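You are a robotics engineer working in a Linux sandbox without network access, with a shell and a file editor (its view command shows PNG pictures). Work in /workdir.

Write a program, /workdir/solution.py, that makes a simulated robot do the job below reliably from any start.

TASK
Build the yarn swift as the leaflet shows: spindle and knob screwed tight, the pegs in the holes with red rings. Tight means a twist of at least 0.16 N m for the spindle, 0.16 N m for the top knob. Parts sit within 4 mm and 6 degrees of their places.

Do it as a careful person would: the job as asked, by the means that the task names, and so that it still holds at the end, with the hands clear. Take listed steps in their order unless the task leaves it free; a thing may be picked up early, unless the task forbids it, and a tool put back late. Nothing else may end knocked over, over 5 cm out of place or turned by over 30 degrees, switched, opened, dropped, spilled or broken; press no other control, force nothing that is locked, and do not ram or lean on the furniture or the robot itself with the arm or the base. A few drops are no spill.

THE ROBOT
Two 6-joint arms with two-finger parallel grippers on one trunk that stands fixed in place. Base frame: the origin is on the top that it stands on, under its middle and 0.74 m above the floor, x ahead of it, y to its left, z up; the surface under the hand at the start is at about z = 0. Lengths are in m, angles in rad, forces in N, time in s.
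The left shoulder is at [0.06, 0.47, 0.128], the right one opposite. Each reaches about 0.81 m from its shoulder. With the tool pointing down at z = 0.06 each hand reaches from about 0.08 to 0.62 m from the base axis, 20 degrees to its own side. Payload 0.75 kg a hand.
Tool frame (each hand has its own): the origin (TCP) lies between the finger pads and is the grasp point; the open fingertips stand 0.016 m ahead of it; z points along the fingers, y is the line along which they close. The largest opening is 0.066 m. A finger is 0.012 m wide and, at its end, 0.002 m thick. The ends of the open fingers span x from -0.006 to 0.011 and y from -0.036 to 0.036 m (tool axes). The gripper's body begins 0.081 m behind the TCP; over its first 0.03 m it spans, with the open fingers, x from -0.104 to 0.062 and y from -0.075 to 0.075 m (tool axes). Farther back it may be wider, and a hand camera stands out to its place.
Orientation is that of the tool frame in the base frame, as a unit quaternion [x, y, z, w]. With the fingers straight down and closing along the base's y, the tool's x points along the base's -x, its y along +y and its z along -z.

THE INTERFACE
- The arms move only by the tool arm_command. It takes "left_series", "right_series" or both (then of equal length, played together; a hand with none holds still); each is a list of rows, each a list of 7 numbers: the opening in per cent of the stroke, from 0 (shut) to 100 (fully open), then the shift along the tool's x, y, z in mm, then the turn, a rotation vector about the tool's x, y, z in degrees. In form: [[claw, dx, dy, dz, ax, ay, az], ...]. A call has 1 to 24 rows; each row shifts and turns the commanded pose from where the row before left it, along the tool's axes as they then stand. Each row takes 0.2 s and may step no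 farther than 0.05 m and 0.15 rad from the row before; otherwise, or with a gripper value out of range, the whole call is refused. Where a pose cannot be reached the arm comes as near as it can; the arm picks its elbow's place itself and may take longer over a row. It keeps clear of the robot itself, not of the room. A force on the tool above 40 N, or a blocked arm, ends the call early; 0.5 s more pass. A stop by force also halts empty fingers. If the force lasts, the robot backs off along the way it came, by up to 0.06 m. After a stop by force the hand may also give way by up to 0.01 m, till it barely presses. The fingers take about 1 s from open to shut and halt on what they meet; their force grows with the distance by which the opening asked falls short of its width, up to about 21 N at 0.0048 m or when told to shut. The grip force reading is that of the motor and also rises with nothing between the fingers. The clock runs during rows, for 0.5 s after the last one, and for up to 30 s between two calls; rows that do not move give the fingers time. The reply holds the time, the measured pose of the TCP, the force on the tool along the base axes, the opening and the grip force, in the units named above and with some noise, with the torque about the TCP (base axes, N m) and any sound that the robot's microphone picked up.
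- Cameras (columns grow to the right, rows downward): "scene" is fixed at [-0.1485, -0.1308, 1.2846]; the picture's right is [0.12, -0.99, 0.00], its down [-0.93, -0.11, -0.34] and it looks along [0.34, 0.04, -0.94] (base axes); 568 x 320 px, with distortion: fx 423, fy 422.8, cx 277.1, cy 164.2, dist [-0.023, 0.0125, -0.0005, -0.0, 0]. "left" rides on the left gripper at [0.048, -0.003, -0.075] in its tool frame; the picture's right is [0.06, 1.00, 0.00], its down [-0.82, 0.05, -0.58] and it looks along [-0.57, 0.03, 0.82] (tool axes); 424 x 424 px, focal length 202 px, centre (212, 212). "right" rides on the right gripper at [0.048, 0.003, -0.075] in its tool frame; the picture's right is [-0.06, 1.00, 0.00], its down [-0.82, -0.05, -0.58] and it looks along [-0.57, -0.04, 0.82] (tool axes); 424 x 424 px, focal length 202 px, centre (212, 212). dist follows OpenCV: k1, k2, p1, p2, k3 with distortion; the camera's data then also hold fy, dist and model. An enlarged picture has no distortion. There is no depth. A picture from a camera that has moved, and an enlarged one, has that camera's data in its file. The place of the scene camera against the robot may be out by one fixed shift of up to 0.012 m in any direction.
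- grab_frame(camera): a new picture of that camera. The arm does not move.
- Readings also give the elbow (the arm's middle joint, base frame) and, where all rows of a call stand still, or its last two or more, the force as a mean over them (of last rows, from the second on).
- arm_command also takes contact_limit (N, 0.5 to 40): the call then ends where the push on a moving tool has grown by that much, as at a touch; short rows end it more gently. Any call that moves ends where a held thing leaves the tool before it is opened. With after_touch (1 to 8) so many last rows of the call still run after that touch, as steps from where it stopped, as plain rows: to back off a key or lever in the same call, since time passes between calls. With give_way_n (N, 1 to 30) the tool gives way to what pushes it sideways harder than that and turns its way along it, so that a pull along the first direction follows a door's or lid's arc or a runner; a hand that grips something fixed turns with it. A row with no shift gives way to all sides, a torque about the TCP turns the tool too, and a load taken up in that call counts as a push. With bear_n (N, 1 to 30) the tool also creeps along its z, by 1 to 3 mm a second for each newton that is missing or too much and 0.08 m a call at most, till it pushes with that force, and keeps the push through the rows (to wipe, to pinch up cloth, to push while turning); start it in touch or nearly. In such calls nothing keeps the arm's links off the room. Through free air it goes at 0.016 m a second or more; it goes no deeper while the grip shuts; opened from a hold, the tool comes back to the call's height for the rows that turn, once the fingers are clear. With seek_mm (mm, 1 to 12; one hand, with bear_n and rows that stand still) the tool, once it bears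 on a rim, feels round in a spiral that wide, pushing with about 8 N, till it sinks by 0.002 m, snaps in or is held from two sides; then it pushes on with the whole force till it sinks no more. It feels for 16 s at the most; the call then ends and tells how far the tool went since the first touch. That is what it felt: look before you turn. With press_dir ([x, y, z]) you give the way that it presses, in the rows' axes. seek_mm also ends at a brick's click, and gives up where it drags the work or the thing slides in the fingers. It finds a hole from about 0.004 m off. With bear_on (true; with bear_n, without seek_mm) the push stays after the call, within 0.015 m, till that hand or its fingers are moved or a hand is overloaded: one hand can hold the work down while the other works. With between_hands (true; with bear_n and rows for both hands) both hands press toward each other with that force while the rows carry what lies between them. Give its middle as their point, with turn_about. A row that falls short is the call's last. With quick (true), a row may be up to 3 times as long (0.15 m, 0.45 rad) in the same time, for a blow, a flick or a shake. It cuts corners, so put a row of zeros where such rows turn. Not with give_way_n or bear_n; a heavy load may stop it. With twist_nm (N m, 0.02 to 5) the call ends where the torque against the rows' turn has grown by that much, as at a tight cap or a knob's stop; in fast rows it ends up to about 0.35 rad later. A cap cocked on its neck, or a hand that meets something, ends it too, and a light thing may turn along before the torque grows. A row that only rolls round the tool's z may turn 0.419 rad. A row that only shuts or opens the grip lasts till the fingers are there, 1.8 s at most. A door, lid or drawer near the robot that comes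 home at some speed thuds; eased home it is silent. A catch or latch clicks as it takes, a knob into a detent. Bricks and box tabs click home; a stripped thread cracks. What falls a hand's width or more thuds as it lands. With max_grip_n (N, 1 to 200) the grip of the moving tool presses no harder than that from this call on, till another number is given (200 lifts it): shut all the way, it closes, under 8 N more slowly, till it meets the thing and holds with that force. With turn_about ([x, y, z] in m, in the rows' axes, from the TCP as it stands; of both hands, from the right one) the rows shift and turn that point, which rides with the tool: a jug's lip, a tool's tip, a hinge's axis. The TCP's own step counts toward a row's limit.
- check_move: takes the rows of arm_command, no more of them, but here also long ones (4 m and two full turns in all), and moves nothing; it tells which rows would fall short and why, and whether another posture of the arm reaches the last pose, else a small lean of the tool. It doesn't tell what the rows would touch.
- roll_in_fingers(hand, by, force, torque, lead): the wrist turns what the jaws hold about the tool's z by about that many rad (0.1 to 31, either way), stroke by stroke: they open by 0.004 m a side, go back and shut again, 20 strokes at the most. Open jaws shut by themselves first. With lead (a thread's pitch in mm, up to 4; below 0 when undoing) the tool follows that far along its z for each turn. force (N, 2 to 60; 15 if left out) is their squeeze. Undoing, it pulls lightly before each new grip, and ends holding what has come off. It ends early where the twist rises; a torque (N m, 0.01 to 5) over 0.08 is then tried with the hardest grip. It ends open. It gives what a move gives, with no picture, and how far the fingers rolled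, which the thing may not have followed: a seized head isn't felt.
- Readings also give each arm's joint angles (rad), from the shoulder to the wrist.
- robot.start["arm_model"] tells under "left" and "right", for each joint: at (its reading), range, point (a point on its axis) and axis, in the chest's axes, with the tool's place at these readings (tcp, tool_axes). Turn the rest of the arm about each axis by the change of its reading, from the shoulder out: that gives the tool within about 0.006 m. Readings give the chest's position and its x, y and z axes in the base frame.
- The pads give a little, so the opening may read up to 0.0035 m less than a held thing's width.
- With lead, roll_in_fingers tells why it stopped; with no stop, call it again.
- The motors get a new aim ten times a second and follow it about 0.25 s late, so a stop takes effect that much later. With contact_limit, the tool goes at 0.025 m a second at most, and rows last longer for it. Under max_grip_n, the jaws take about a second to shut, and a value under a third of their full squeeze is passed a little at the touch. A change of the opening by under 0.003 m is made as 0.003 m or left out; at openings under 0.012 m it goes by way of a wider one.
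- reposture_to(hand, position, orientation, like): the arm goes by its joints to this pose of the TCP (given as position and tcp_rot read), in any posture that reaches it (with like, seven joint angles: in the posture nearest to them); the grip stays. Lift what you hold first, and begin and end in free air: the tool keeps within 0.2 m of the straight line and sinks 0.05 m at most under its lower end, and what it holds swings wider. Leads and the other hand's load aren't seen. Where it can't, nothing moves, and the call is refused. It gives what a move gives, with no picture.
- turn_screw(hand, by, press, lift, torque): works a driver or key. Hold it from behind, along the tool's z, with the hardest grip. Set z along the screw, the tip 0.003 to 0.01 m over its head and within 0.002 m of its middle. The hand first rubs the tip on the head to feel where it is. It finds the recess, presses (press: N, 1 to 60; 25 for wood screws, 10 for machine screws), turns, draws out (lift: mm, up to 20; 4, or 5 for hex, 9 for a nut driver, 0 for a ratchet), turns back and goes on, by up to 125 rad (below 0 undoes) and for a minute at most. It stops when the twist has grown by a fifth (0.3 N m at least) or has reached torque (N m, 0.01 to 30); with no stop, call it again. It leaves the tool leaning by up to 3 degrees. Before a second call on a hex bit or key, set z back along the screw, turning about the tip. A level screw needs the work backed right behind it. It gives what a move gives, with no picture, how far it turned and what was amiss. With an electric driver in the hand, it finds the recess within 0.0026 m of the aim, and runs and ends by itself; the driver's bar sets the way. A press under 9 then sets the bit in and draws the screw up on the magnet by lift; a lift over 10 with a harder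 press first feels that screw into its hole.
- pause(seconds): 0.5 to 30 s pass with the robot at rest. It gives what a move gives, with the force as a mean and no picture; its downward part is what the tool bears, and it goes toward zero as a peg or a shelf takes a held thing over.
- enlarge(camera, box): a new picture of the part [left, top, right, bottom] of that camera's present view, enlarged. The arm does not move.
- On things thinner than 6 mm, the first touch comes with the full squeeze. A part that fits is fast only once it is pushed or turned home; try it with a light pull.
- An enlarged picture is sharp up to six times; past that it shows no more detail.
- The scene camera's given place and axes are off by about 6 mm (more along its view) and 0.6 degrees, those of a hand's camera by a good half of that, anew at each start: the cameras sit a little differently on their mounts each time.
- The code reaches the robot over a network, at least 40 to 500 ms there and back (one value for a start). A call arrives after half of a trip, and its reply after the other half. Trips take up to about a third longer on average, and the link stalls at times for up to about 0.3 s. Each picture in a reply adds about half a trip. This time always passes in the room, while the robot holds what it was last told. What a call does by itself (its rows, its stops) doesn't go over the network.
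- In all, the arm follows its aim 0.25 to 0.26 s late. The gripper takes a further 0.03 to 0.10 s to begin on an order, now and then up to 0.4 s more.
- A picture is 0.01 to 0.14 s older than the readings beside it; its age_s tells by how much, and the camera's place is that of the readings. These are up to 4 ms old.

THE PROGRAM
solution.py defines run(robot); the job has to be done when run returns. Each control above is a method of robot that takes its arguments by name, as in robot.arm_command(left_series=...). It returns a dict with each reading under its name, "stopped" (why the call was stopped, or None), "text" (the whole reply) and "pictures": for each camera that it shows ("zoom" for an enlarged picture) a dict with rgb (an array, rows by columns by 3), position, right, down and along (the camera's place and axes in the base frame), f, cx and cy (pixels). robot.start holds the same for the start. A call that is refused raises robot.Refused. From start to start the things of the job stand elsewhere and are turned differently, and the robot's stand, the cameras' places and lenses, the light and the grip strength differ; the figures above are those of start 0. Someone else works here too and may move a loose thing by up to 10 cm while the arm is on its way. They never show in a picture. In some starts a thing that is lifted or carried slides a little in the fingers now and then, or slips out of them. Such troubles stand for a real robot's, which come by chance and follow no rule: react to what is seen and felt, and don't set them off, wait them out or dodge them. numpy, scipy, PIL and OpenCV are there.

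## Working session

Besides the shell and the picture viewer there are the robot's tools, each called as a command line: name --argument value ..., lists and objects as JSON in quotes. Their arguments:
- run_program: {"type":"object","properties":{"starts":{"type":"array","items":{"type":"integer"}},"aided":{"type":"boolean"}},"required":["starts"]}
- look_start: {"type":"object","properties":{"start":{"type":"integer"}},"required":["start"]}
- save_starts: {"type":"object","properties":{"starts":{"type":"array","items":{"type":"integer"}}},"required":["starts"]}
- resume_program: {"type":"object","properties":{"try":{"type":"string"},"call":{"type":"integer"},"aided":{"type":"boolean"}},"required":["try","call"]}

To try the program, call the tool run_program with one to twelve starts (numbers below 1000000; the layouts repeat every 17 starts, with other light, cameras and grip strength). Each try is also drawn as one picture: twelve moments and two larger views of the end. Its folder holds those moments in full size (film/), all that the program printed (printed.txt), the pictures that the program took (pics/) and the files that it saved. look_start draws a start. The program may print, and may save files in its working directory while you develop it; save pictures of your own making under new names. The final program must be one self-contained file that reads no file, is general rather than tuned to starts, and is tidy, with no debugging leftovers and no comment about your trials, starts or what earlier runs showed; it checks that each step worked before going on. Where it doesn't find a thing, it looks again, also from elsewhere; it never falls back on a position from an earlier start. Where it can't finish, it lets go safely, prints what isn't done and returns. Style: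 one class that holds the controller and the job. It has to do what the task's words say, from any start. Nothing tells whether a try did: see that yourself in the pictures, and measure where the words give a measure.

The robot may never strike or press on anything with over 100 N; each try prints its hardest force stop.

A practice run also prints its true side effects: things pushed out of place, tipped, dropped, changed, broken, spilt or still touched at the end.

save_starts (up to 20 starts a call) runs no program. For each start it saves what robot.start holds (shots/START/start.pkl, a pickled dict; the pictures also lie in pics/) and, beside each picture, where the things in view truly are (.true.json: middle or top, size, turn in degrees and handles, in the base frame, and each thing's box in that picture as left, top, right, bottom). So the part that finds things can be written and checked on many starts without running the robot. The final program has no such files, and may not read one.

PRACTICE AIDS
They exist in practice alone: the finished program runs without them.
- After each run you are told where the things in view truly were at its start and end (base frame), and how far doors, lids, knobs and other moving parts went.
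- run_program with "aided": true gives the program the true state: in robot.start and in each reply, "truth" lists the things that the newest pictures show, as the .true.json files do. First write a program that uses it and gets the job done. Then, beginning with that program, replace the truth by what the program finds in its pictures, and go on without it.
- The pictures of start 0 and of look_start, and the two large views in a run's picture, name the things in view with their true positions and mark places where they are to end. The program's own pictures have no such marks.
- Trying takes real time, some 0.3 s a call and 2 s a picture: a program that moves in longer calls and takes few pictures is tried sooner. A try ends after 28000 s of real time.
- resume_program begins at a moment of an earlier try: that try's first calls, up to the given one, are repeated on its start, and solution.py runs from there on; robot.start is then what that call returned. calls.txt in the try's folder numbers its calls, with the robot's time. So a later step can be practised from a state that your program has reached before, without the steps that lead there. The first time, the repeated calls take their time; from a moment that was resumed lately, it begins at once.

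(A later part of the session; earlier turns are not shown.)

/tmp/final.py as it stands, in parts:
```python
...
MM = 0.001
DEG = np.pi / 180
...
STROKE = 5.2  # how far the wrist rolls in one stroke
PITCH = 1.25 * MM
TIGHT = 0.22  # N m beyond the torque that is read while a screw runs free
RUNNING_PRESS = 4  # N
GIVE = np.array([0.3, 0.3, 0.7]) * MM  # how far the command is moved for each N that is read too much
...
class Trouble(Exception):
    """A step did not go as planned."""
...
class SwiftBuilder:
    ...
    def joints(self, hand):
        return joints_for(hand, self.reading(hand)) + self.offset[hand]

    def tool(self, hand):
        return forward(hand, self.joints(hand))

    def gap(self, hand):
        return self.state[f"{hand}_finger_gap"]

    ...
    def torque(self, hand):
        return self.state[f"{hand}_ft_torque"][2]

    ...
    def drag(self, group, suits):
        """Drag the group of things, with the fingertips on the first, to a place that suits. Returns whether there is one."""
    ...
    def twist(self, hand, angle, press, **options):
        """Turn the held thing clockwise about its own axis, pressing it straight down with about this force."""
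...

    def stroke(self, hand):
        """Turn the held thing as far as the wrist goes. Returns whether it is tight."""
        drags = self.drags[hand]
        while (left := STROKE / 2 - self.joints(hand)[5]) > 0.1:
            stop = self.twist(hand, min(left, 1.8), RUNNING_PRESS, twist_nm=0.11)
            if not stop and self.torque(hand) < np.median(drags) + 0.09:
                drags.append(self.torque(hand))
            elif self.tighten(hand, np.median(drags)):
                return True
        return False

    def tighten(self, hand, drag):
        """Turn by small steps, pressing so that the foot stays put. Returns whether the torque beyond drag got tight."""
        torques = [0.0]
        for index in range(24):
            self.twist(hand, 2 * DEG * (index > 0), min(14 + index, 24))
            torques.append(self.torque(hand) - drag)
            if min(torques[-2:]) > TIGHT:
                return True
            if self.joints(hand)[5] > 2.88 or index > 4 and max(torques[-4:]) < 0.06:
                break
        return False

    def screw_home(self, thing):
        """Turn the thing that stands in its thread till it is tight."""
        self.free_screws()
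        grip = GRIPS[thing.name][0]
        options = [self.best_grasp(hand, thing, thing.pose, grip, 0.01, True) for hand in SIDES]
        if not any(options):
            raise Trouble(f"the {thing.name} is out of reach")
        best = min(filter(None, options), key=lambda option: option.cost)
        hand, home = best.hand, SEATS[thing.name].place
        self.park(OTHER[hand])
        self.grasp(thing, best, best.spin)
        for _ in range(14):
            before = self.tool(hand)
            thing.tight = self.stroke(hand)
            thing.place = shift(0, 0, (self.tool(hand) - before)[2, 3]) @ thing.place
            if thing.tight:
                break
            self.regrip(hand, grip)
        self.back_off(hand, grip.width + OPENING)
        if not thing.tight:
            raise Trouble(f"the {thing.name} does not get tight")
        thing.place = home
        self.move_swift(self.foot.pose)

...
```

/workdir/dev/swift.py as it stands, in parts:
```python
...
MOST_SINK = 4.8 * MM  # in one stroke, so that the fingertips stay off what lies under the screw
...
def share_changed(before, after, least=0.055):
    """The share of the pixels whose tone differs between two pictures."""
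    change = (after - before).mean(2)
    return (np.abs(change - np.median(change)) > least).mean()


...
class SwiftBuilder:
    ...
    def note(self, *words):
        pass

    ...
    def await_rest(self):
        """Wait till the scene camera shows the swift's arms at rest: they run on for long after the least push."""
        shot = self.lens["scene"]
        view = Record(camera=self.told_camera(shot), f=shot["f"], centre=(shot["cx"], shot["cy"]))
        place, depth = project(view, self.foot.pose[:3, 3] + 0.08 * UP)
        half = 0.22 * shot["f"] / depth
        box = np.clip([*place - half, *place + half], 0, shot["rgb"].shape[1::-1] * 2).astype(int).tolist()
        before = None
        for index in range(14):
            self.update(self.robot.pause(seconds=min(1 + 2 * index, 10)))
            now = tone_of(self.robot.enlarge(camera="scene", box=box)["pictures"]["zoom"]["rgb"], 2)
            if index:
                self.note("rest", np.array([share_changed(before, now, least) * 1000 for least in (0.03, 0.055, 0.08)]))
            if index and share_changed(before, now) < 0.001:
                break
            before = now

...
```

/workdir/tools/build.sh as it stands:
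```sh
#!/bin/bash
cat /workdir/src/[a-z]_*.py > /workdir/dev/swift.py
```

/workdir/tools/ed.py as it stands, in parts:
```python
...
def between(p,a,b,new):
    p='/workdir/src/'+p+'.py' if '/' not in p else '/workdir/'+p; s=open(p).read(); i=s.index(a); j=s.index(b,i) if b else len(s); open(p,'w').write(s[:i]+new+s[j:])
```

```bash
cd /workdir && grep -v "land\|stroke None\|gap\|reached\|height" runs/041_start131/out.txt | cut -c1-130 | sed 's/stopped in row [0-9]* (right hand)//; s/; the commanded pose is now the measured one//' | head -130
```

```text
resumed 200 395.6 395.6
200 396 ===== tightening the spindle real 0 cpu 0
205 403 swift 0.65 [-0.29 -2.62  0.08  0.  ]
205 403 drag foot right [24.85  2.75  0.  ]
219 424   dragged [ 5.33  4.33 -0.  ] [-13.8, -16.2, 22.3]
220 425   dragged [16.3   8.51  0.  ] [-16.3, -12.0, 20.4]
221 426   dragged [30.95  7.71  0.  ] [-8.8, 0.4, 10.6]
228 438 swift 0.13 [-2.16 -2.15  0.92  0.  ]
228 438 swift 0.68 [-17.75  -6.19   0.56   0.  ]
232 445 swift 0.72 [-0.11  0.3  -0.02  0.  ]
235 453 last look spindle 0.58 [ 0.19  0.18  1.13 -0.32  0.14 -0.22]
246 479 regrip 0.65 [-0.69 -0.67 -1.1 ]
255 500 regrip 0.66 [-0.68  0.38 -1.13]
265 522 regrip 0.65 [-0.44 -2.08 -0.9 ]
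275 545 regrip 0.65 [-0.99 -2.32 -1.08]
279 551 home [1.38 8.79 0.  ] [1.08 6.85 5.36] [-2.1, -10.0, 2.8]
287 570 regrip 0.67 [-1.39 -2.33 -1.02]
292 578 home [ 0.77 10.86  0.  ] [-0.93  6.44  6.28] [-1.4, -10.9, 4.6]
301 598 regrip 0.65 [-1.1  -3.11 -1.06]
305 604 home [-0.88 10.36  0.  ] [-1.81  5.3   7.25] [-1.0, -8.3, 2.0]
307 610 stop right : the torque grew by the amount asked
308 610 stroke : the torque grew by the amoun -1.41 -0.14 [193.67 -64.59  56.75] [-0.6, -1.7, -1.8] 
310 611   inch -0.07 [-0.3, 0.6, 4.0] [193.79 -64.69  56.7 ] -81.15524869309843 [96.0, -42.0, 36.0]
312 612   inch 0.17 [-0.5, -1.2, 5.5] [193.8  -64.7   56.59] -79.72728259631018 [96.0, -43.0, 36.0]
314 613   inch 0.22 [0.2, -1.3, 5.4] [193.8  -64.6   56.58] -78.41121287376129 [96.0, -44.0, 36.0]
316 614   inch 0.24 [-0.6, -0.8, 8.0] [193.72 -64.51  56.55] -76.60662559107529 [96.0, -45.0, 36.0]
318 615   inch 0.25 [-1.3, -0.5, 8.8] [193.73 -64.4   56.42] -74.51863785106913 [96.0, -47.0, 36.0]
321 620 PRESS 3
323 622 last look spindle 0.58 [ 0.35  0.78  1.1  -0.56 -0.18 -0.12]
331 634   inch -0.22 [0.5, 0.8, -0.2] [196.73 -64.51  58.12] -152.4 [97.0, -34.0, 36.0]
333 635   inch 0.12 [-0.2, 0.7, 2.5] [196.73 -64.83  58.01] -151.5 [97.0, -35.0, 36.0]
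335 636   inch 0.1 [0.3, 0.5, 2.8] [196.73 -64.83  58.01] -149.4 [97.0, -36.0, 36.0]
337 637   inch 0.16 [0.6, 0.5, 5.9] [196.84 -64.83  57.9 ] -147.6 [97.0, -37.0, 36.0]
339 638   inch 0.16 [-0.2, -0.2, 1.8] [196.84 -64.83  57.9 ] -145.9 [97.0, -38.0, 36.0]
341 639   inch 0.17 [0.4, 0.1, 2.4] [196.83 -65.02  57.92] -143.8 [97.0, -40.0, 36.0]
343 640   inch 0.19 [1.1, -0.7, 4.3] [196.83 -65.02  57.82] -142.1 [97.0, -41.0, 36.0]
345 642   inch 0.22 [0.6, 1.3, 2.6] [196.73 -65.12  57.81] -140.0 [97.0, -42.0, 36.0]
347 643   inch 0.22 [-0.5, -0.8, 2.6] [196.72 -65.32  57.82] -138.1 [97.0, -44.0, 36.0]
349 644   inch 0.22 [-0.1, -0.2, 1.8] [196.62 -65.52  57.71] -136.2 [97.0, -45.0, 36.0]
351 645   inch 0.22 [-0.1, -1.1, 3.6] [196.72 -65.52  57.72] -134.3 [97.0, -46.0, 36.0]
353 646   inch 0.25 [-0.3, -0.5, 2.6] [196.71 -65.51  57.73] -132.2 [97.0, -48.0, 36.0]
355 647   inch 0.29 [-0.4, -1.7, 3.5] [196.82 -65.62  57.62] -130.3 [97.0, -49.0, 36.0]
357 648   inch 0.3 [0.0, 0.6, 4.2] [196.81 -65.61  57.63] -128.4 [97.0, -51.0, 36.0]
359 650   inch 0.31 [-0.2, -1.9, 1.6] [196.91 -65.71  57.63] -126.6 [97.0, -52.0, 36.0]
361 651   inch 0.25 [0.9, 0.6, 4.7] [196.91 -65.71  57.63] -124.3 [97.0, -55.0, 36.0]
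363 652   inch 0.37 [0.1, 1.0, 3.7] [196.81 -65.81  57.63] -122.3 [96.0, -55.0, 36.0]
365 653   inch 0.25 [0.5, -0.3, 0.0] [196.69 -66.    57.65] -120.4 [95.0, -56.0, 36.0]
369 657 after [95.0, -56.0, 36.0]
369 657 PRESS 6
371 660 last look spindle 0.58 [ 1.66 -0.44 -0.06 -0.06  0.24  0.02]
378 670   inch -0.35 [0.9, 1.4, 2.4] [195.89 -64.84  56.65] -158.1 [95.0, -56.0, 36.0]
380 671   inch 0.16 [-0.7, 1.0, 4.6] [195.89 -64.94  56.55] -157.4 [95.0, -56.0, 36.0]
382 672   inch 0.18 [-0.3, -0.6, 6.5] [195.89 -65.04  56.45] -155.5 [95.0, -56.0, 36.0]
384 673   inch 0.2 [-1.3, 0.2, 5.9] [195.89 -65.03  56.25] -153.9 [95.0, -56.0, 36.0]
386 674   inch 0.24 [0.2, -1.2, 6.7] [195.89 -65.14  56.15] -151.7 [95.0, -56.0, 36.0]
388 675   inch 0.3 [0.0, 0.9, 4.4] [195.69 -65.34  56.25] -149.7 [95.0, -56.0, 36.0]
390 676   inch 0.26 [-0.1, 0.2, 6.4] [196.   -65.15  56.04] -147.4 [95.0, -57.0, 36.0]
392 678   inch 0.27 [1.6, -0.2, 9.1] [196.21 -65.06  56.03] -145.9 [95.0, -57.0, 36.0]
394 679   inch 0.25 [0.3, -0.9, 3.3] [195.97 -65.83  55.77] -143.5 [94.0, -57.0, 36.0]
396 680   inch 0.23 [1.7, 0.1, 7.0] [196.17 -65.83  55.77] -142.0 [94.0, -58.0, 36.0]
398 681   inch 0.1 [1.3, 0.2, 5.9] [196.96 -65.74  55.77] -139.6 [94.0, -58.0, 36.0]
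400 682   inch 0.09 [1.1, 0.2, 5.7] [197.47 -65.74  55.75] -137.7 [94.0, -58.0, 36.0]
402 684   inch 0.13 [1.4, -0.3, 5.6] [198.05 -65.83  55.76] -136.0 [94.0, -58.0, 36.0]
404 685   inch 0.13 [1.8, -0.3, 6.5] [198.55 -65.64  55.86] -134.1 [94.0, -58.0, 36.0]
406 686   inch 0.14 [1.3, 1.3, 3.9] [199.04 -65.63  55.88] -132.3 [94.0, -58.0, 36.0]
408 687   inch 0.15 [1.9, -0.5, 8.9] [199.53 -65.73  55.68] -130.3 [94.0, -58.0, 36.0]
410 688   inch 0.23 [1.3, -0.1, 2.8] [199.93 -65.63  55.67] -128.4 [94.0, -58.0, 36.0]
412 689   inch 0.04 [1.4, -1.3, 10.0] [200.81 -65.81  55.49] -126.3 [94.0, -58.0, 36.0]
416 694 after [94.0, -58.0, 36.0]
416 694 PRESS 9
418 695 last look spindle 0.57 [ 7.79 -0.47  1.9   0.3   0.01 -0.02]
426 707   inch -0.29 [-0.3, 1.6, 9.7] [197.32 -64.86  55.79] -147.6 [94.0, -58.0, 36.0]
428 708   inch 0.01 [1.6, 0.7, 6.4] [197.42 -64.76  55.79] -147.1 [94.0, -58.0, 36.0]
430 709   inch 0.08 [0.3, -1.9, 10.3] [197.83 -64.77  55.58] -145.3 [94.0, -58.0, 36.0]
432 710   inch -0.01 [2.2, 1.0, 7.2] [198.33 -64.57  55.38] -143.3 [94.0, -58.0, 36.0]
434 712   inch 0.03 [2.2, -0.5, 8.6] [199.04 -64.29  55.57] -141.1 [94.0, -58.0, 36.0]
436 713   inch 0.02 [1.9, 1.5, 9.4] [199.53 -64.28  55.37] -139.8 [94.0, -58.0, 36.0]
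438 714   inch 0.06 [1.5, -1.6, 9.5] [200.22 -64.18  55.3 ] -137.6 [94.0, -58.0, 36.0]
440 715   inch 0.13 [2.4, 2.1, 8.0] [200.7  -64.27  55.21] -135.9 [94.0, -58.0, 36.0]
442 716   inch 0.13 [1.7, 0.1, 10.0] [201.21 -64.49  55.19] -134.0 [93.0, -58.0, 36.0]
444 717   inch 0.19 [1.3, 0.6, 7.4] [202.11 -64.09  54.79] -132.2 [93.0, -58.0, 36.0]
446 719   inch 0.13 [1.8, 0.9, 9.7] [202.8  -64.19  54.69] -130.0 [93.0, -58.0, 36.0]
448 720   inch 0.23 [1.7, -1.8, 8.1] [203.28 -64.18  54.42] -128.4 [94.0, -58.0, 36.0]
450 721   inch 0.14 [2.1, 0.4, 7.0] [206.36 -64.38  53.81] -126.5 [94.0, -58.0, 36.0]
452 722   inch 0.13 [1.8, 0.6, 13.0] [206.97 -64.81  53.5 ] -124.3 [93.0, -58.0, 36.0]
453 724 stop right : the held thing left the tool
453 724 EXC c(open(cfg['script']).read(),{**globals(),'b':b,'w':w,'robot':robot})
                          ~~~~^^^^^^^^^^^^^^^^^^^^^^^^^^^^^^^^^^^^^^^^^^^^^^^^^^^^^^^^^^^^^^^^^^^^
  File "<string>", line 24, in <module>
  File "<string>", line 21, in main
  File "<string>", line 7, in twist
  File "/workdir/dev/swift.py", line 2045, in twist
    return self.follow(hand, path, **options)
           ~~~~~~~~~~~^^^^^^^^^^^^^^^^^^^^^^^
  File "/workdir/dev/swift.py", line 926, in follow
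    return self.play(hand, self.commands_for(hand, path), **options)
           ~~~~~~~~~^^^^^^^^^^^^^^^^^^^^^^^^^^^^^^^^^^^^^^^^^^^^^^^^
  File "/workdir/dev/swift.py", line 909, in play
    self.update(self.state)
    ~~~~~~~~~~~^^^^^^^^^^^^
  File "/workdir/dev/swift.py", line 884, in update
    raise Trouble(f"the {thing.name} slipped out of the {hand} hand")
swift.Trouble: the spindle slipped out of the right hand
```

```bash
cd /workdir && cat > /tmp/e.py <<'E'
from tools.ed import *
between('h_job','    def stroke(self, hand):','    def screw_home(self, thing):','''    def stroke(self, hand):
        """Turn the held thing as far as the wrist goes, or till it resists. Returns whether it is tight."""
        drags, floor = self.drags[hand], self.tool(hand)[2, 3] - MOST_SINK
        while (left := STROKE / 2 - self.joints(hand)[5]) > 0.1 and self.tool(hand)[2, 3] > floor:
            stop = self.twist(hand, min(left, 1.8), RUNNING_PRESS, twist_nm=0.11)
            self.note("stroke", stop and stop[:60], round(self.joints(hand)[5], 2), self.torque(hand), self.tool(hand)[:3, 3] / MM,
                      self.state[f"{hand}_force"], self.gap(hand) / MM)
            if stop or self.torque(hand) > np.median(drags) + 0.09:
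                return self.tighten(hand, np.median(drags), floor) > TIGHT
            drags.append(self.torque(hand))
        return False

    def tighten(self, hand, drag, floor):
        """Turn by small steps till the fingers slip or the twist is ample. Returns the twist reached beyond drag.

        A press keeps the foot from turning along but uses up friction in the fingers, so it grows only slowly."""
        start, torques, reached = self.tool(hand), [0.0, 0.0], 0.0
        for index in range(24):
            if self.twist(hand, 2 * DEG * (index > 0), RUNNING_PRESS + 0.6 * index):
                raise Trouble(f"the {hand} hand was stopped while it tightened")
            torques.append(self.torque(hand) - drag)
            self.note("  inch", round(torques[-1], 2), self.state[f"{hand}_force"], self.tool(hand)[:3, 3] / MM, self.joints(hand)[5] / DEG)
            if self.tool(hand)[2, 3] < floor or np.linalg.norm((self.tool(hand) - start)[:2, 3]) > 3 * MM:
                break
            reached = max(reached, np.mean(torques[-3:]))
            if reached > AMPLE or self.joints(hand)[5] > 2.88 or index > 6 and reached < 0.06:
                break
        self.note("twist", round(reached, 3), round(drag, 3))
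        return reached

''')
sub('b_shapes','''TIGHT = 0.22  # N m beyond the torque that is read while a screw runs free
''','''TIGHT, AMPLE = 0.21, 0.25  # N m beyond the torque that is read while a screw runs free: the least, and the aim
''')
sub('h_job','''            if index:
                self.note("rest", np.array([share_changed(before, now, least) * 1000 for least in (0.03, 0.055, 0.08)]))
''','')
E
PYTHONPATH=. python3 /tmp/e.py && tools/build.sh && cat tools/final.py && python3 tools/final.py /tmp/final.py | cut -c1-200 | head -80
```

```text
"""src/*.py -> one file without the development notes"""
import ast,glob,sys,re
src=''.join(open(f).read() for f in sorted(glob.glob('/workdir/src/[a-z]_*.py')))
tree=ast.parse(src); drop=set()
for node in ast.walk(tree):
    if isinstance(node,ast.Expr) and isinstance(node.value,ast.Call) and getattr(node.value.func,'attr','')=='note':
        drop|=set(range(node.lineno,node.end_lineno+1))
    if isinstance(node,ast.FunctionDef) and node.name in('note','describe'):
        drop|=set(range(node.lineno,node.end_lineno+(2 if node.name=='note' else 3)))
out=''.join(l for i,l in enumerate(src.splitlines(True),1) if i not in drop)
compile(out,'solution','exec'); open(sys.argv[1],'w').write(out)
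print(len(out.splitlines()),'lines; over 120:',sum(len(l)>120 for l in out.splitlines()),'longest',max(map(len,out.splitlines())))
tree=ast.parse(out)
names=[n.id for n in ast.walk(tree) if isinstance(n,ast.Name) and isinstance(n.ctx,ast.Load)]+[n.attr for n in ast.walk(tree) if isinstance(n,ast.Attribute)]
for n in ast.walk(tree):
    if isinstance(n,ast.FunctionDef):
        if n.name not in names and n.name not in('run','__init__'): print('unused def',n.name)
        loads={x.id for x in ast.walk(n) if isinstance(x,ast.Name) and isinstance(x.ctx,ast.Load)}
        for x in ast.walk(n):
            if isinstance(x,ast.Name) and isinstance(x.ctx,ast.Store) and x.id not in loads and x.id!='_': print('unused var',n.name,x.id)
            if isinstance(x,ast.arg) and x.arg not in loads and x.arg!='self': print('unused arg',n.name,x.arg)
for n in tree.body:
    if isinstance(n,ast.Assign):
        for x in ast.walk(n.targets[0]):
            if isinstance(x,ast.Name) and x.id not in names: print('unused const',x.id)
2239 lines; over 120: 40 longest 142
unused arg plank eye
unused var marked_hole quality
```

```bash
cd /workdir && cat src/a_geometry.py src/c_vision.py src/c_x.py
```

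```text
"""Builds the yarn swift of the leaflet with two arms and their hand cameras.

The arms first calibrate themselves from pictures of the table. Every part is
then found by its colour, measured by fitting its edges, picked with a planned
grip, measured again in the fingers and put in its place. Lengths are in m and
angles in rad; poses are 4 x 4 matrices.
"""
import contextlib
import itertools
import re
from types import SimpleNamespace as Record

import cv2
import numpy as np
from scipy.spatial.transform import Rotation

MM = 0.001
DEG = np.pi / 180
UP = np.array([0.0, 0.0, 1.0])
SIDES = {"right": -1, "left": 1}
OTHER = {"right": "left", "left": "right"}


# ---------------------------------------------------------------- geometry

def turn(axis, angle):
    """The pose that turns by angle about the x, y or z axis."""
    i, j = {"x": (1, 2), "y": (2, 0), "z": (0, 1)}[axis]
    pose = np.eye(4)
    pose[i, i] = pose[j, j] = np.cos(angle)
    pose[j, i] = np.sin(angle)
    pose[i, j] = -pose[j, i]
    return pose


def shift(x, y, z):
    pose = np.eye(4)
    pose[:3, 3] = x, y, z
    return pose


def nudge(step):
    """The pose of a shift and a rotation vector, six numbers in all."""
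    pose = shift(*step[:3])
    pose[:3, :3] = Rotation.from_rotvec(step[3:]).as_matrix()
    return pose


def step_of(pose):
    return np.r_[pose[:3, 3], Rotation.from_matrix(pose[:3, :3]).as_rotvec()]


def invert(pose):
    result = np.eye(4)
    result[:3, :3] = pose[:3, :3].T
    result[:3, 3] = -pose[:3, 3] @ pose[:3, :3]
    return result


def carry(pose, points):
    return np.asarray(points) @ pose[:3, :3].T + pose[:3, 3]


def unit(vectors):
    return vectors / (np.linalg.norm(vectors, axis=-1, keepdims=True) + 1e-12)


def pointing(point, yaw, pitch=0.0):
    """A tool pose that points down and leans by pitch toward the direction yaw."""
    return shift(*point) @ turn("z", yaw) @ turn("y", np.pi - pitch)


def yaw_of(pose):
    return np.arctan2(pose[1, 0], pose[0, 0])


def tilt_of(pose):
    return np.arccos(np.clip(pose[2, 2], -1, 1))


def block(pose, x, y, z, rounded=False):
    """An obstacle: a box with these spans in pose, or the upright cylinder in it."""
    low, high = np.array([x, y, z], float).T
    return invert(pose @ shift(*(low + high) / 2)), (high - low) / 2, rounded


def column(pose, radius, z):
    return block(pose, (-radius, radius), (-radius, radius), z, True)


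def all_distances(blocks, points):
    """For each block the signed distance of each point from it."""
    frames, halves, rounded = (np.array(item) for item in zip(*blocks))
    local = np.abs(points @ frames[:, :3, :3].transpose(0, 2, 1) + frames[:, None, :3, 3])
    local[rounded, :, 0] = np.hypot(local[rounded, :, 0], local[rounded, :, 1])
    local[rounded, :, 1] = 0
    over = local - halves[:, None]
    outside = np.sqrt((np.maximum(over, 0) ** 2).sum(2))
    return outside + np.minimum(over.max(2), 0)


def distances(blocks, points):
    return all_distances(blocks, points).min(0)


# --------------------------------------------------------------- the robot

UPPER_ARM, ELBOW_BEND, FOREARM, HAND = 0.3059, 0.1959, 0.3, 0.1997
FRICTION = np.array([7, 9, 6, 6, 5, 6]) * 1e-3  # how far each joint trails its command
FULL_GAP = 66 * MM
FINGERTIP = np.array([2.5, 0, 16]) * MM


def shoulder(hand):
    return np.array([0.06, 0.47 * SIDES[hand], 0.128])


def forward(hand, q):
    """The tool pose for heading, shoulder, elbow and the three wrist angles."""
    upper = shift(*shoulder(hand)) @ turn("z", q[0]) @ turn("y", q[1] + ELBOW_BEND)
    lower = upper @ shift(0, 0, UPPER_ARM) @ turn("y", q[2] - ELBOW_BEND)
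    wrist = lower @ shift(0, 0, FOREARM) @ turn("z", q[3]) @ turn("y", q[4])
    return wrist @ turn("z", q[5]) @ shift(0, 0, HAND)


def joints_for(hand, pose):
    """The joint angles with the elbow up; beyond reach, those of the stretched arm."""
    x, y, z = pose[:3, 3] - HAND * pose[:3, 2] - shoulder(hand)
    heading, out = np.arctan2(y, x), np.hypot(x, y)
    span = np.clip(np.hypot(out, z), 0.05, UPPER_ARM + FOREARM - 1e-6)
    lean = np.arctan2(out, z) - np.arccos((UPPER_ARM**2 + span**2 - FOREARM**2) / (2 * UPPER_ARM * span))
    bend = np.arccos((span**2 - UPPER_ARM**2 - FOREARM**2) / (2 * UPPER_ARM * FOREARM))
    wrist = (turn("z", heading) @ turn("y", lean + bend))[:3, :3].T @ pose[:3, :3]
    return np.array([heading, lean - ELBOW_BEND, bend + ELBOW_BEND, np.arctan2(wrist[1, 2], wrist[0, 2]),
                     np.arccos(np.clip(wrist[2, 2], -1, 1)), np.arctan2(wrist[2, 1], -wrist[2, 0])])


def joint_range(hand):
    """The part of the joints' ranges that is used; the trunk limits the inward heading."""
    heading = (-1.0, 1.32) if hand == "right" else (-1.32, 1.0)
    return np.array([heading, (-1.0, 1.17), (0.5, 2.85), (-2.6, 2.6), (0.2, 2.12), (-2.92, 2.92)]).T


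def hand_balls():
    """Balls (x, y, z, radius) that cover one finger, and those that cover the hand's body."""
    finger = []
    for z, low, high, radius in ((14.5, -4, 9, 1.5), (10, -6, 10, 2.5), (5, -8, 11, 3.5), (-2, -11, 13, 5),
                                 (-10, -15, 15, 7), (-20, -19, 17, 10), (-33, -26, 23, 12),
                                 (-48, -30, 28, 14), (-64, -30, 28, 14)):
        finger += [(x, radius, z, radius) for x in np.linspace(low + radius, high - radius, 3)]
    body = [(x, y, -87, 15) for x in (-21, -2, 17) for y in np.linspace(-62, 62, 7)]
    body += [(50, 0, -82, 17), (33, 0, -95, 15), (-45, 0, -115, 20)]
    body += [(x, y, z, 20) for x in (-94, -72) for y in (-9, 9) for z in (-111, -122)]
    body += [(-8, 0, -120, 33), (0, 0, -150, 40), (0, 0, -180, 42), (0, 0, -205, 42)]
    return np.array(finger) * MM, np.array(body) * MM


FINGER_BALLS, BODY_BALLS = hand_balls()


def tool_balls(tool, gap):
    finger = FINGER_BALLS + [0, gap / 2, 0, 0]
    balls = np.vstack([finger, finger * [1, -1, 1, 1], BODY_BALLS])
    return np.c_[carry(tool, balls[:, :3]), balls[:, 3]]


def arm_balls(hand, q, gap):
    """Balls that cover the whole arm, and the tool pose."""
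    tool = forward(hand, q)
    elbow = shoulder(hand) + UPPER_ARM * (turn("z", q[0]) @ turn("y", q[1] + ELBOW_BEND))[:3, 2]
    wrist = tool[:3, 3] - HAND * tool[:3, 2]
    links = np.vstack([np.linspace(wrist, elbow, 8), np.linspace(elbow, shoulder(hand), 8)[1:4]])
    return np.vstack([tool_balls(tool, gap), np.c_[links, np.full(len(links), 0.042)]]), tool


def robot_blocks():
    """The camera post and the arms' bases."""
    blocks = [column(np.eye(4), 0.055, (0, 0.1)), column(np.eye(4), 0.03, (0, 1.0))]
    for hand in SIDES:
        base = shift(*shoulder(hand)[:2], 0)
        blocks += [column(base, radius, (0, height)) for radius, height in ((0.11, 0.08), (0.09, 0.1), (0.065, 0.19))]
    return blocks


def ball_distance(first, second):
    """The least distance between two sets of balls."""
    square = (first[:, :3]**2).sum(1)[:, None] + (second[:, :3]**2).sum(1) - 2 * first[:, :3] @ second[:, :3].T
    return (np.sqrt(np.maximum(square, 0)) - first[:, 3:] - second[:, 3]).min()


# ------------------------------------------------------------------ vision

def tone_of(rgb, blur=0.7):
    """The smoothed picture on a scale on which a change of light is a shift."""
    return np.log(cv2.GaussianBlur(np.asarray(rgb, np.float32), (0, 0), blur) + 25)


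def share_changed(before, after, least=0.055):
    """The share of the pixels whose tone differs between two pictures."""
    change = (after - before).mean(2)
    return (np.abs(change - np.median(change)) > least).mean()


def project(picture, points):
    """Pixel places (column, row) and depths of points."""
    local = carry(invert(picture.camera), points)
    depth = np.maximum(local[..., 2:], 1e-3)
    return local[..., :2] / depth * picture.f + picture.centre, local[..., 2]


def features(picture):
    """Rays, in the camera's axes, and descriptors of the picture's key points outside the robot."""
    bright = cv2.erode(cv2.medianBlur(picture.rgb.max(2), 9), np.ones((9, 9))) > 70
    sift = cv2.SIFT_create(1500, contrastThreshold=0.012)
    keys, marks = sift.detectAndCompute(cv2.cvtColor(picture.rgb, cv2.COLOR_RGB2GRAY), bright.astype(np.uint8))
    if len(keys) < 2:
        return np.zeros((2, 3)), np.zeros((2, 128))
    places = (np.array([key.pt for key in keys]) - 0.25 - picture.centre) / picture.f
    return unit(np.c_[places, np.ones(len(keys))]), np.sqrt(marks / marks.sum(1, keepdims=True))


def meet(cameras, matches):
    """For matched rays: where they meet, their depths, the sine between them and how far they miss, as an angle."""
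    first, second = (cameras[matches[:, k].astype(int)] for k in (0, 1))
    ray_a = np.einsum("nij,nj->ni", first[:, :3, :3], matches[:, 2:5])
    ray_b = np.einsum("nij,nj->ni", second[:, :3, :3], matches[:, 5:8])
    base = second[:, :3, 3] - first[:, :3, 3]
    normal, plane_a, plane_b = np.cross(ray_a, ray_b), np.cross(base, ray_a), np.cross(base, ray_b)
    square = (normal**2).sum(1) + 1e-12
    depths = np.array([(plane_b * normal).sum(1), (plane_a * normal).sum(1)]) / square
    miss = (plane_a * ray_b).sum(1) / np.sqrt((plane_a**2 + plane_b**2).sum(1) + 1e-12)
    return first[:, :3, 3] + ray_a * depths[0, :, None], depths, np.sqrt(square), miss


def match_pictures(pictures):
    """Rows of (picture, picture, ray, ray) for key points that two pictures share."""
    found = [features(picture) for picture in pictures]
    cameras = np.array([picture.camera for picture in pictures])
    rows = [np.zeros((0, 8))]
    for i, j in itertools.combinations(range(len(pictures)), 2):
        gaps = 1 - found[i][1] @ found[j][1].T
        best, runner_up = np.partition(gaps, 1, axis=1)[:, :2].T
        nearest = gaps.argmin(1)
        kept = np.flatnonzero((best < 0.56 * runner_up) & (gaps.argmin(0)[nearest] == np.arange(len(gaps))))
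        matches = np.c_[np.tile((i, j), (len(kept), 1)), found[i][0][kept], found[j][0][nearest[kept]]]
        _, depths, sine, miss = meet(cameras, matches)
        likely = (np.abs(miss) < 0.12) & (depths.min(0) > 0.12) & (depths.max(0) < 1) & (sine > 0.1)
        if likely.sum() >= 10:
            rows.append(matches[likely])
    return np.vstack(rows)


def sample(image, places):
    """The image's values at pixel places, which may lie between pixels."""
    flat = places.reshape(len(places), -1, 2).astype(np.float32)
    values = cv2.remap(image, flat, None, cv2.INTER_LINEAR, borderMode=cv2.BORDER_REPLICATE)
    return values.reshape(places.shape[:-1] + image.shape[2:])


def in_view(picture, points, blocks=()):
    """Which points lie in the picture and behind neither the robot nor the blocks."""
    places, depth = project(picture, points)
    shown = (depth > 0.02) & (places.min(1) > 2) & (places.max(1) < len(picture.rgb) - 3)
    eye = picture.camera[:3, 3]
    rays, balls = points[shown] - eye, picture.robot[:, :3] - eye
    along = unit(rays) @ balls.T
    hidden = ((balls**2).sum(1) - along**2 < picture.robot[:, 3]**2) & (along < np.linalg.norm(rays, axis=1)[:, None])
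    hidden = (hidden & (along > 0.03)).any(1)
    if len(blocks) and len(rays):
        steps = points[shown, None] - unit(rays)[:, None] * np.linspace(0.006, 0.15, 16)[:, None]
        middle = steps.mean(0)
        near = all_distances(blocks, middle).min(1) < np.linalg.norm(steps - middle, axis=2).max()
        if near.any():
            gaps = distances(list(itertools.compress(blocks, near)), steps.reshape(-1, 3))
            hidden |= (gaps.reshape(len(rays), -1) < 0).any(1)
    shown[shown] = ~hidden
    return shown


def outline(picture, shape, pose, blocks=()):
    """Points of the shape's edges that the picture shows, and their tangents, in the shape's axes."""
    eye = carry(invert(pose), picture.camera[:3, 3])
    points, tangents = shape.edges(eye)
    steps = points[:, None] + unit(eye - points)[:, None] * np.geomspace(0.5 * MM, 0.15, 26)[:, None]
    shown = ~shape.inside(steps).any(1)
    shown[shown] = in_view(picture, carry(pose, points[shown]), blocks)
    return points[shown], tangents[shown]


def drawn(picture, pose, points, tangents):
    """The pixel places and depths of edge points, and the edges' normals in the picture."""
    places, depth = project(picture, carry(pose, points))
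    along = project(picture, carry(pose, points + 1e-4 * tangents))[0] - places
    return places, depth, unit(along)[:, ::-1] * (1, -1)


def nearest_edges(picture, places, normals, reach):
    """How far along its normal each place lies from a clear edge, and how clear and near that is (0 to 1)."""
    stride = max(1.0, np.median(reach) / 4)
    steps = np.arange(-10, 11) * stride
    tangents = normals[:, None, None, ::-1] * (1, -1)
    grid = places[:, None, None] + normals[:, None, None] * steps[:, None, None] \
        + tangents * np.linspace(-2, 2, 5)[:, None] * stride
    profile = sample(picture.tone, grid).mean(2)
    slope = np.linalg.norm(profile[:, 2:] - profile[:, :-2], axis=2)
    before, peak, after = slope[:, :-2], slope[:, 1:-1], slope[:, 2:]
    offsets = steps[2:-2] + 0.5 * stride * (before - after) / np.minimum(before - 2 * peak + after, -1e-6)
    weights = ((peak >= before) & (peak > after)) * peak**2 / (peak**2 + 0.08**2)
    weights = weights * np.exp(-0.5 * (offsets / reach[:, None])**2)
    best = np.arange(len(places)), weights.argmax(1)
    return offsets[best], weights[best]


def fit(pictures, shape, pose, spread, reach=3 * MM, blocks=(), frame=None):
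    """Move the shape till its edges lie on those of the pictures. Returns its pose and how well they do (0 to 1).

    spread tells how far it may shift along and turn about the axes of frame (else upright ones in its middle)."""
    frame = shift(*carry(pose, shape.middle)) if frame is None else frame
    first, values, quality = pose, np.zeros(6), 0.0
    spread = np.asarray(spread, float)
    for index, width in enumerate(np.r_[np.geomspace(reach, 0.3 * MM, 10), 0.3 * MM, 0.3 * MM]):
        if index % 4 == 0:
            outlines = [(picture, *outline(picture, shape, pose, blocks)) for picture in pictures]
        normal, pull, found = np.eye(6), -values, []
        for picture, points, tangents in outlines:
            if len(points) < 5:
                continue
            places, depth, normals = drawn(picture, pose, points, tangents)
            pixels = np.maximum(width * picture.f / depth, 0.8)
            offsets, weights = nearest_edges(picture, places, normals, pixels)
            across = np.c_[normals, -(normals * (places - picture.centre)).sum(1) / picture.f]
            across = across * (picture.f / depth)[:, None] @ picture.camera[:3, :3].T @ frame[:3, :3]
            slopes = np.c_[across, np.cross(carry(invert(frame) @ pose, points), across)] * spread
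            scaled = slopes.T * weights / pixels**2 * min(1, 60 / len(points))
            normal, pull = normal + scaled @ slopes, pull + scaled @ offsets
            found.append(weights)
        if not found:
            return first, 0.0
        values = values + np.linalg.solve(normal, pull)
        pose = frame @ nudge(values * spread) @ invert(frame) @ first
        quality = np.concatenate(found).sum() / (sum(map(len, found)) + 10)
    return pose, quality


def best_fit(pictures, shape, poses, spread, reaches, blocks=(), frame=None):
    """The best of the fits from each of the poses and with each of the reaches (mm); near ties go to the earlier one."""
    fits = [fit(pictures, shape, pose, spread, reach * MM, blocks, frame) for pose in poses for reach in reaches]
    return next(item for item in fits if item[1] >= max(quality for _, quality in fits) - 0.005)
```

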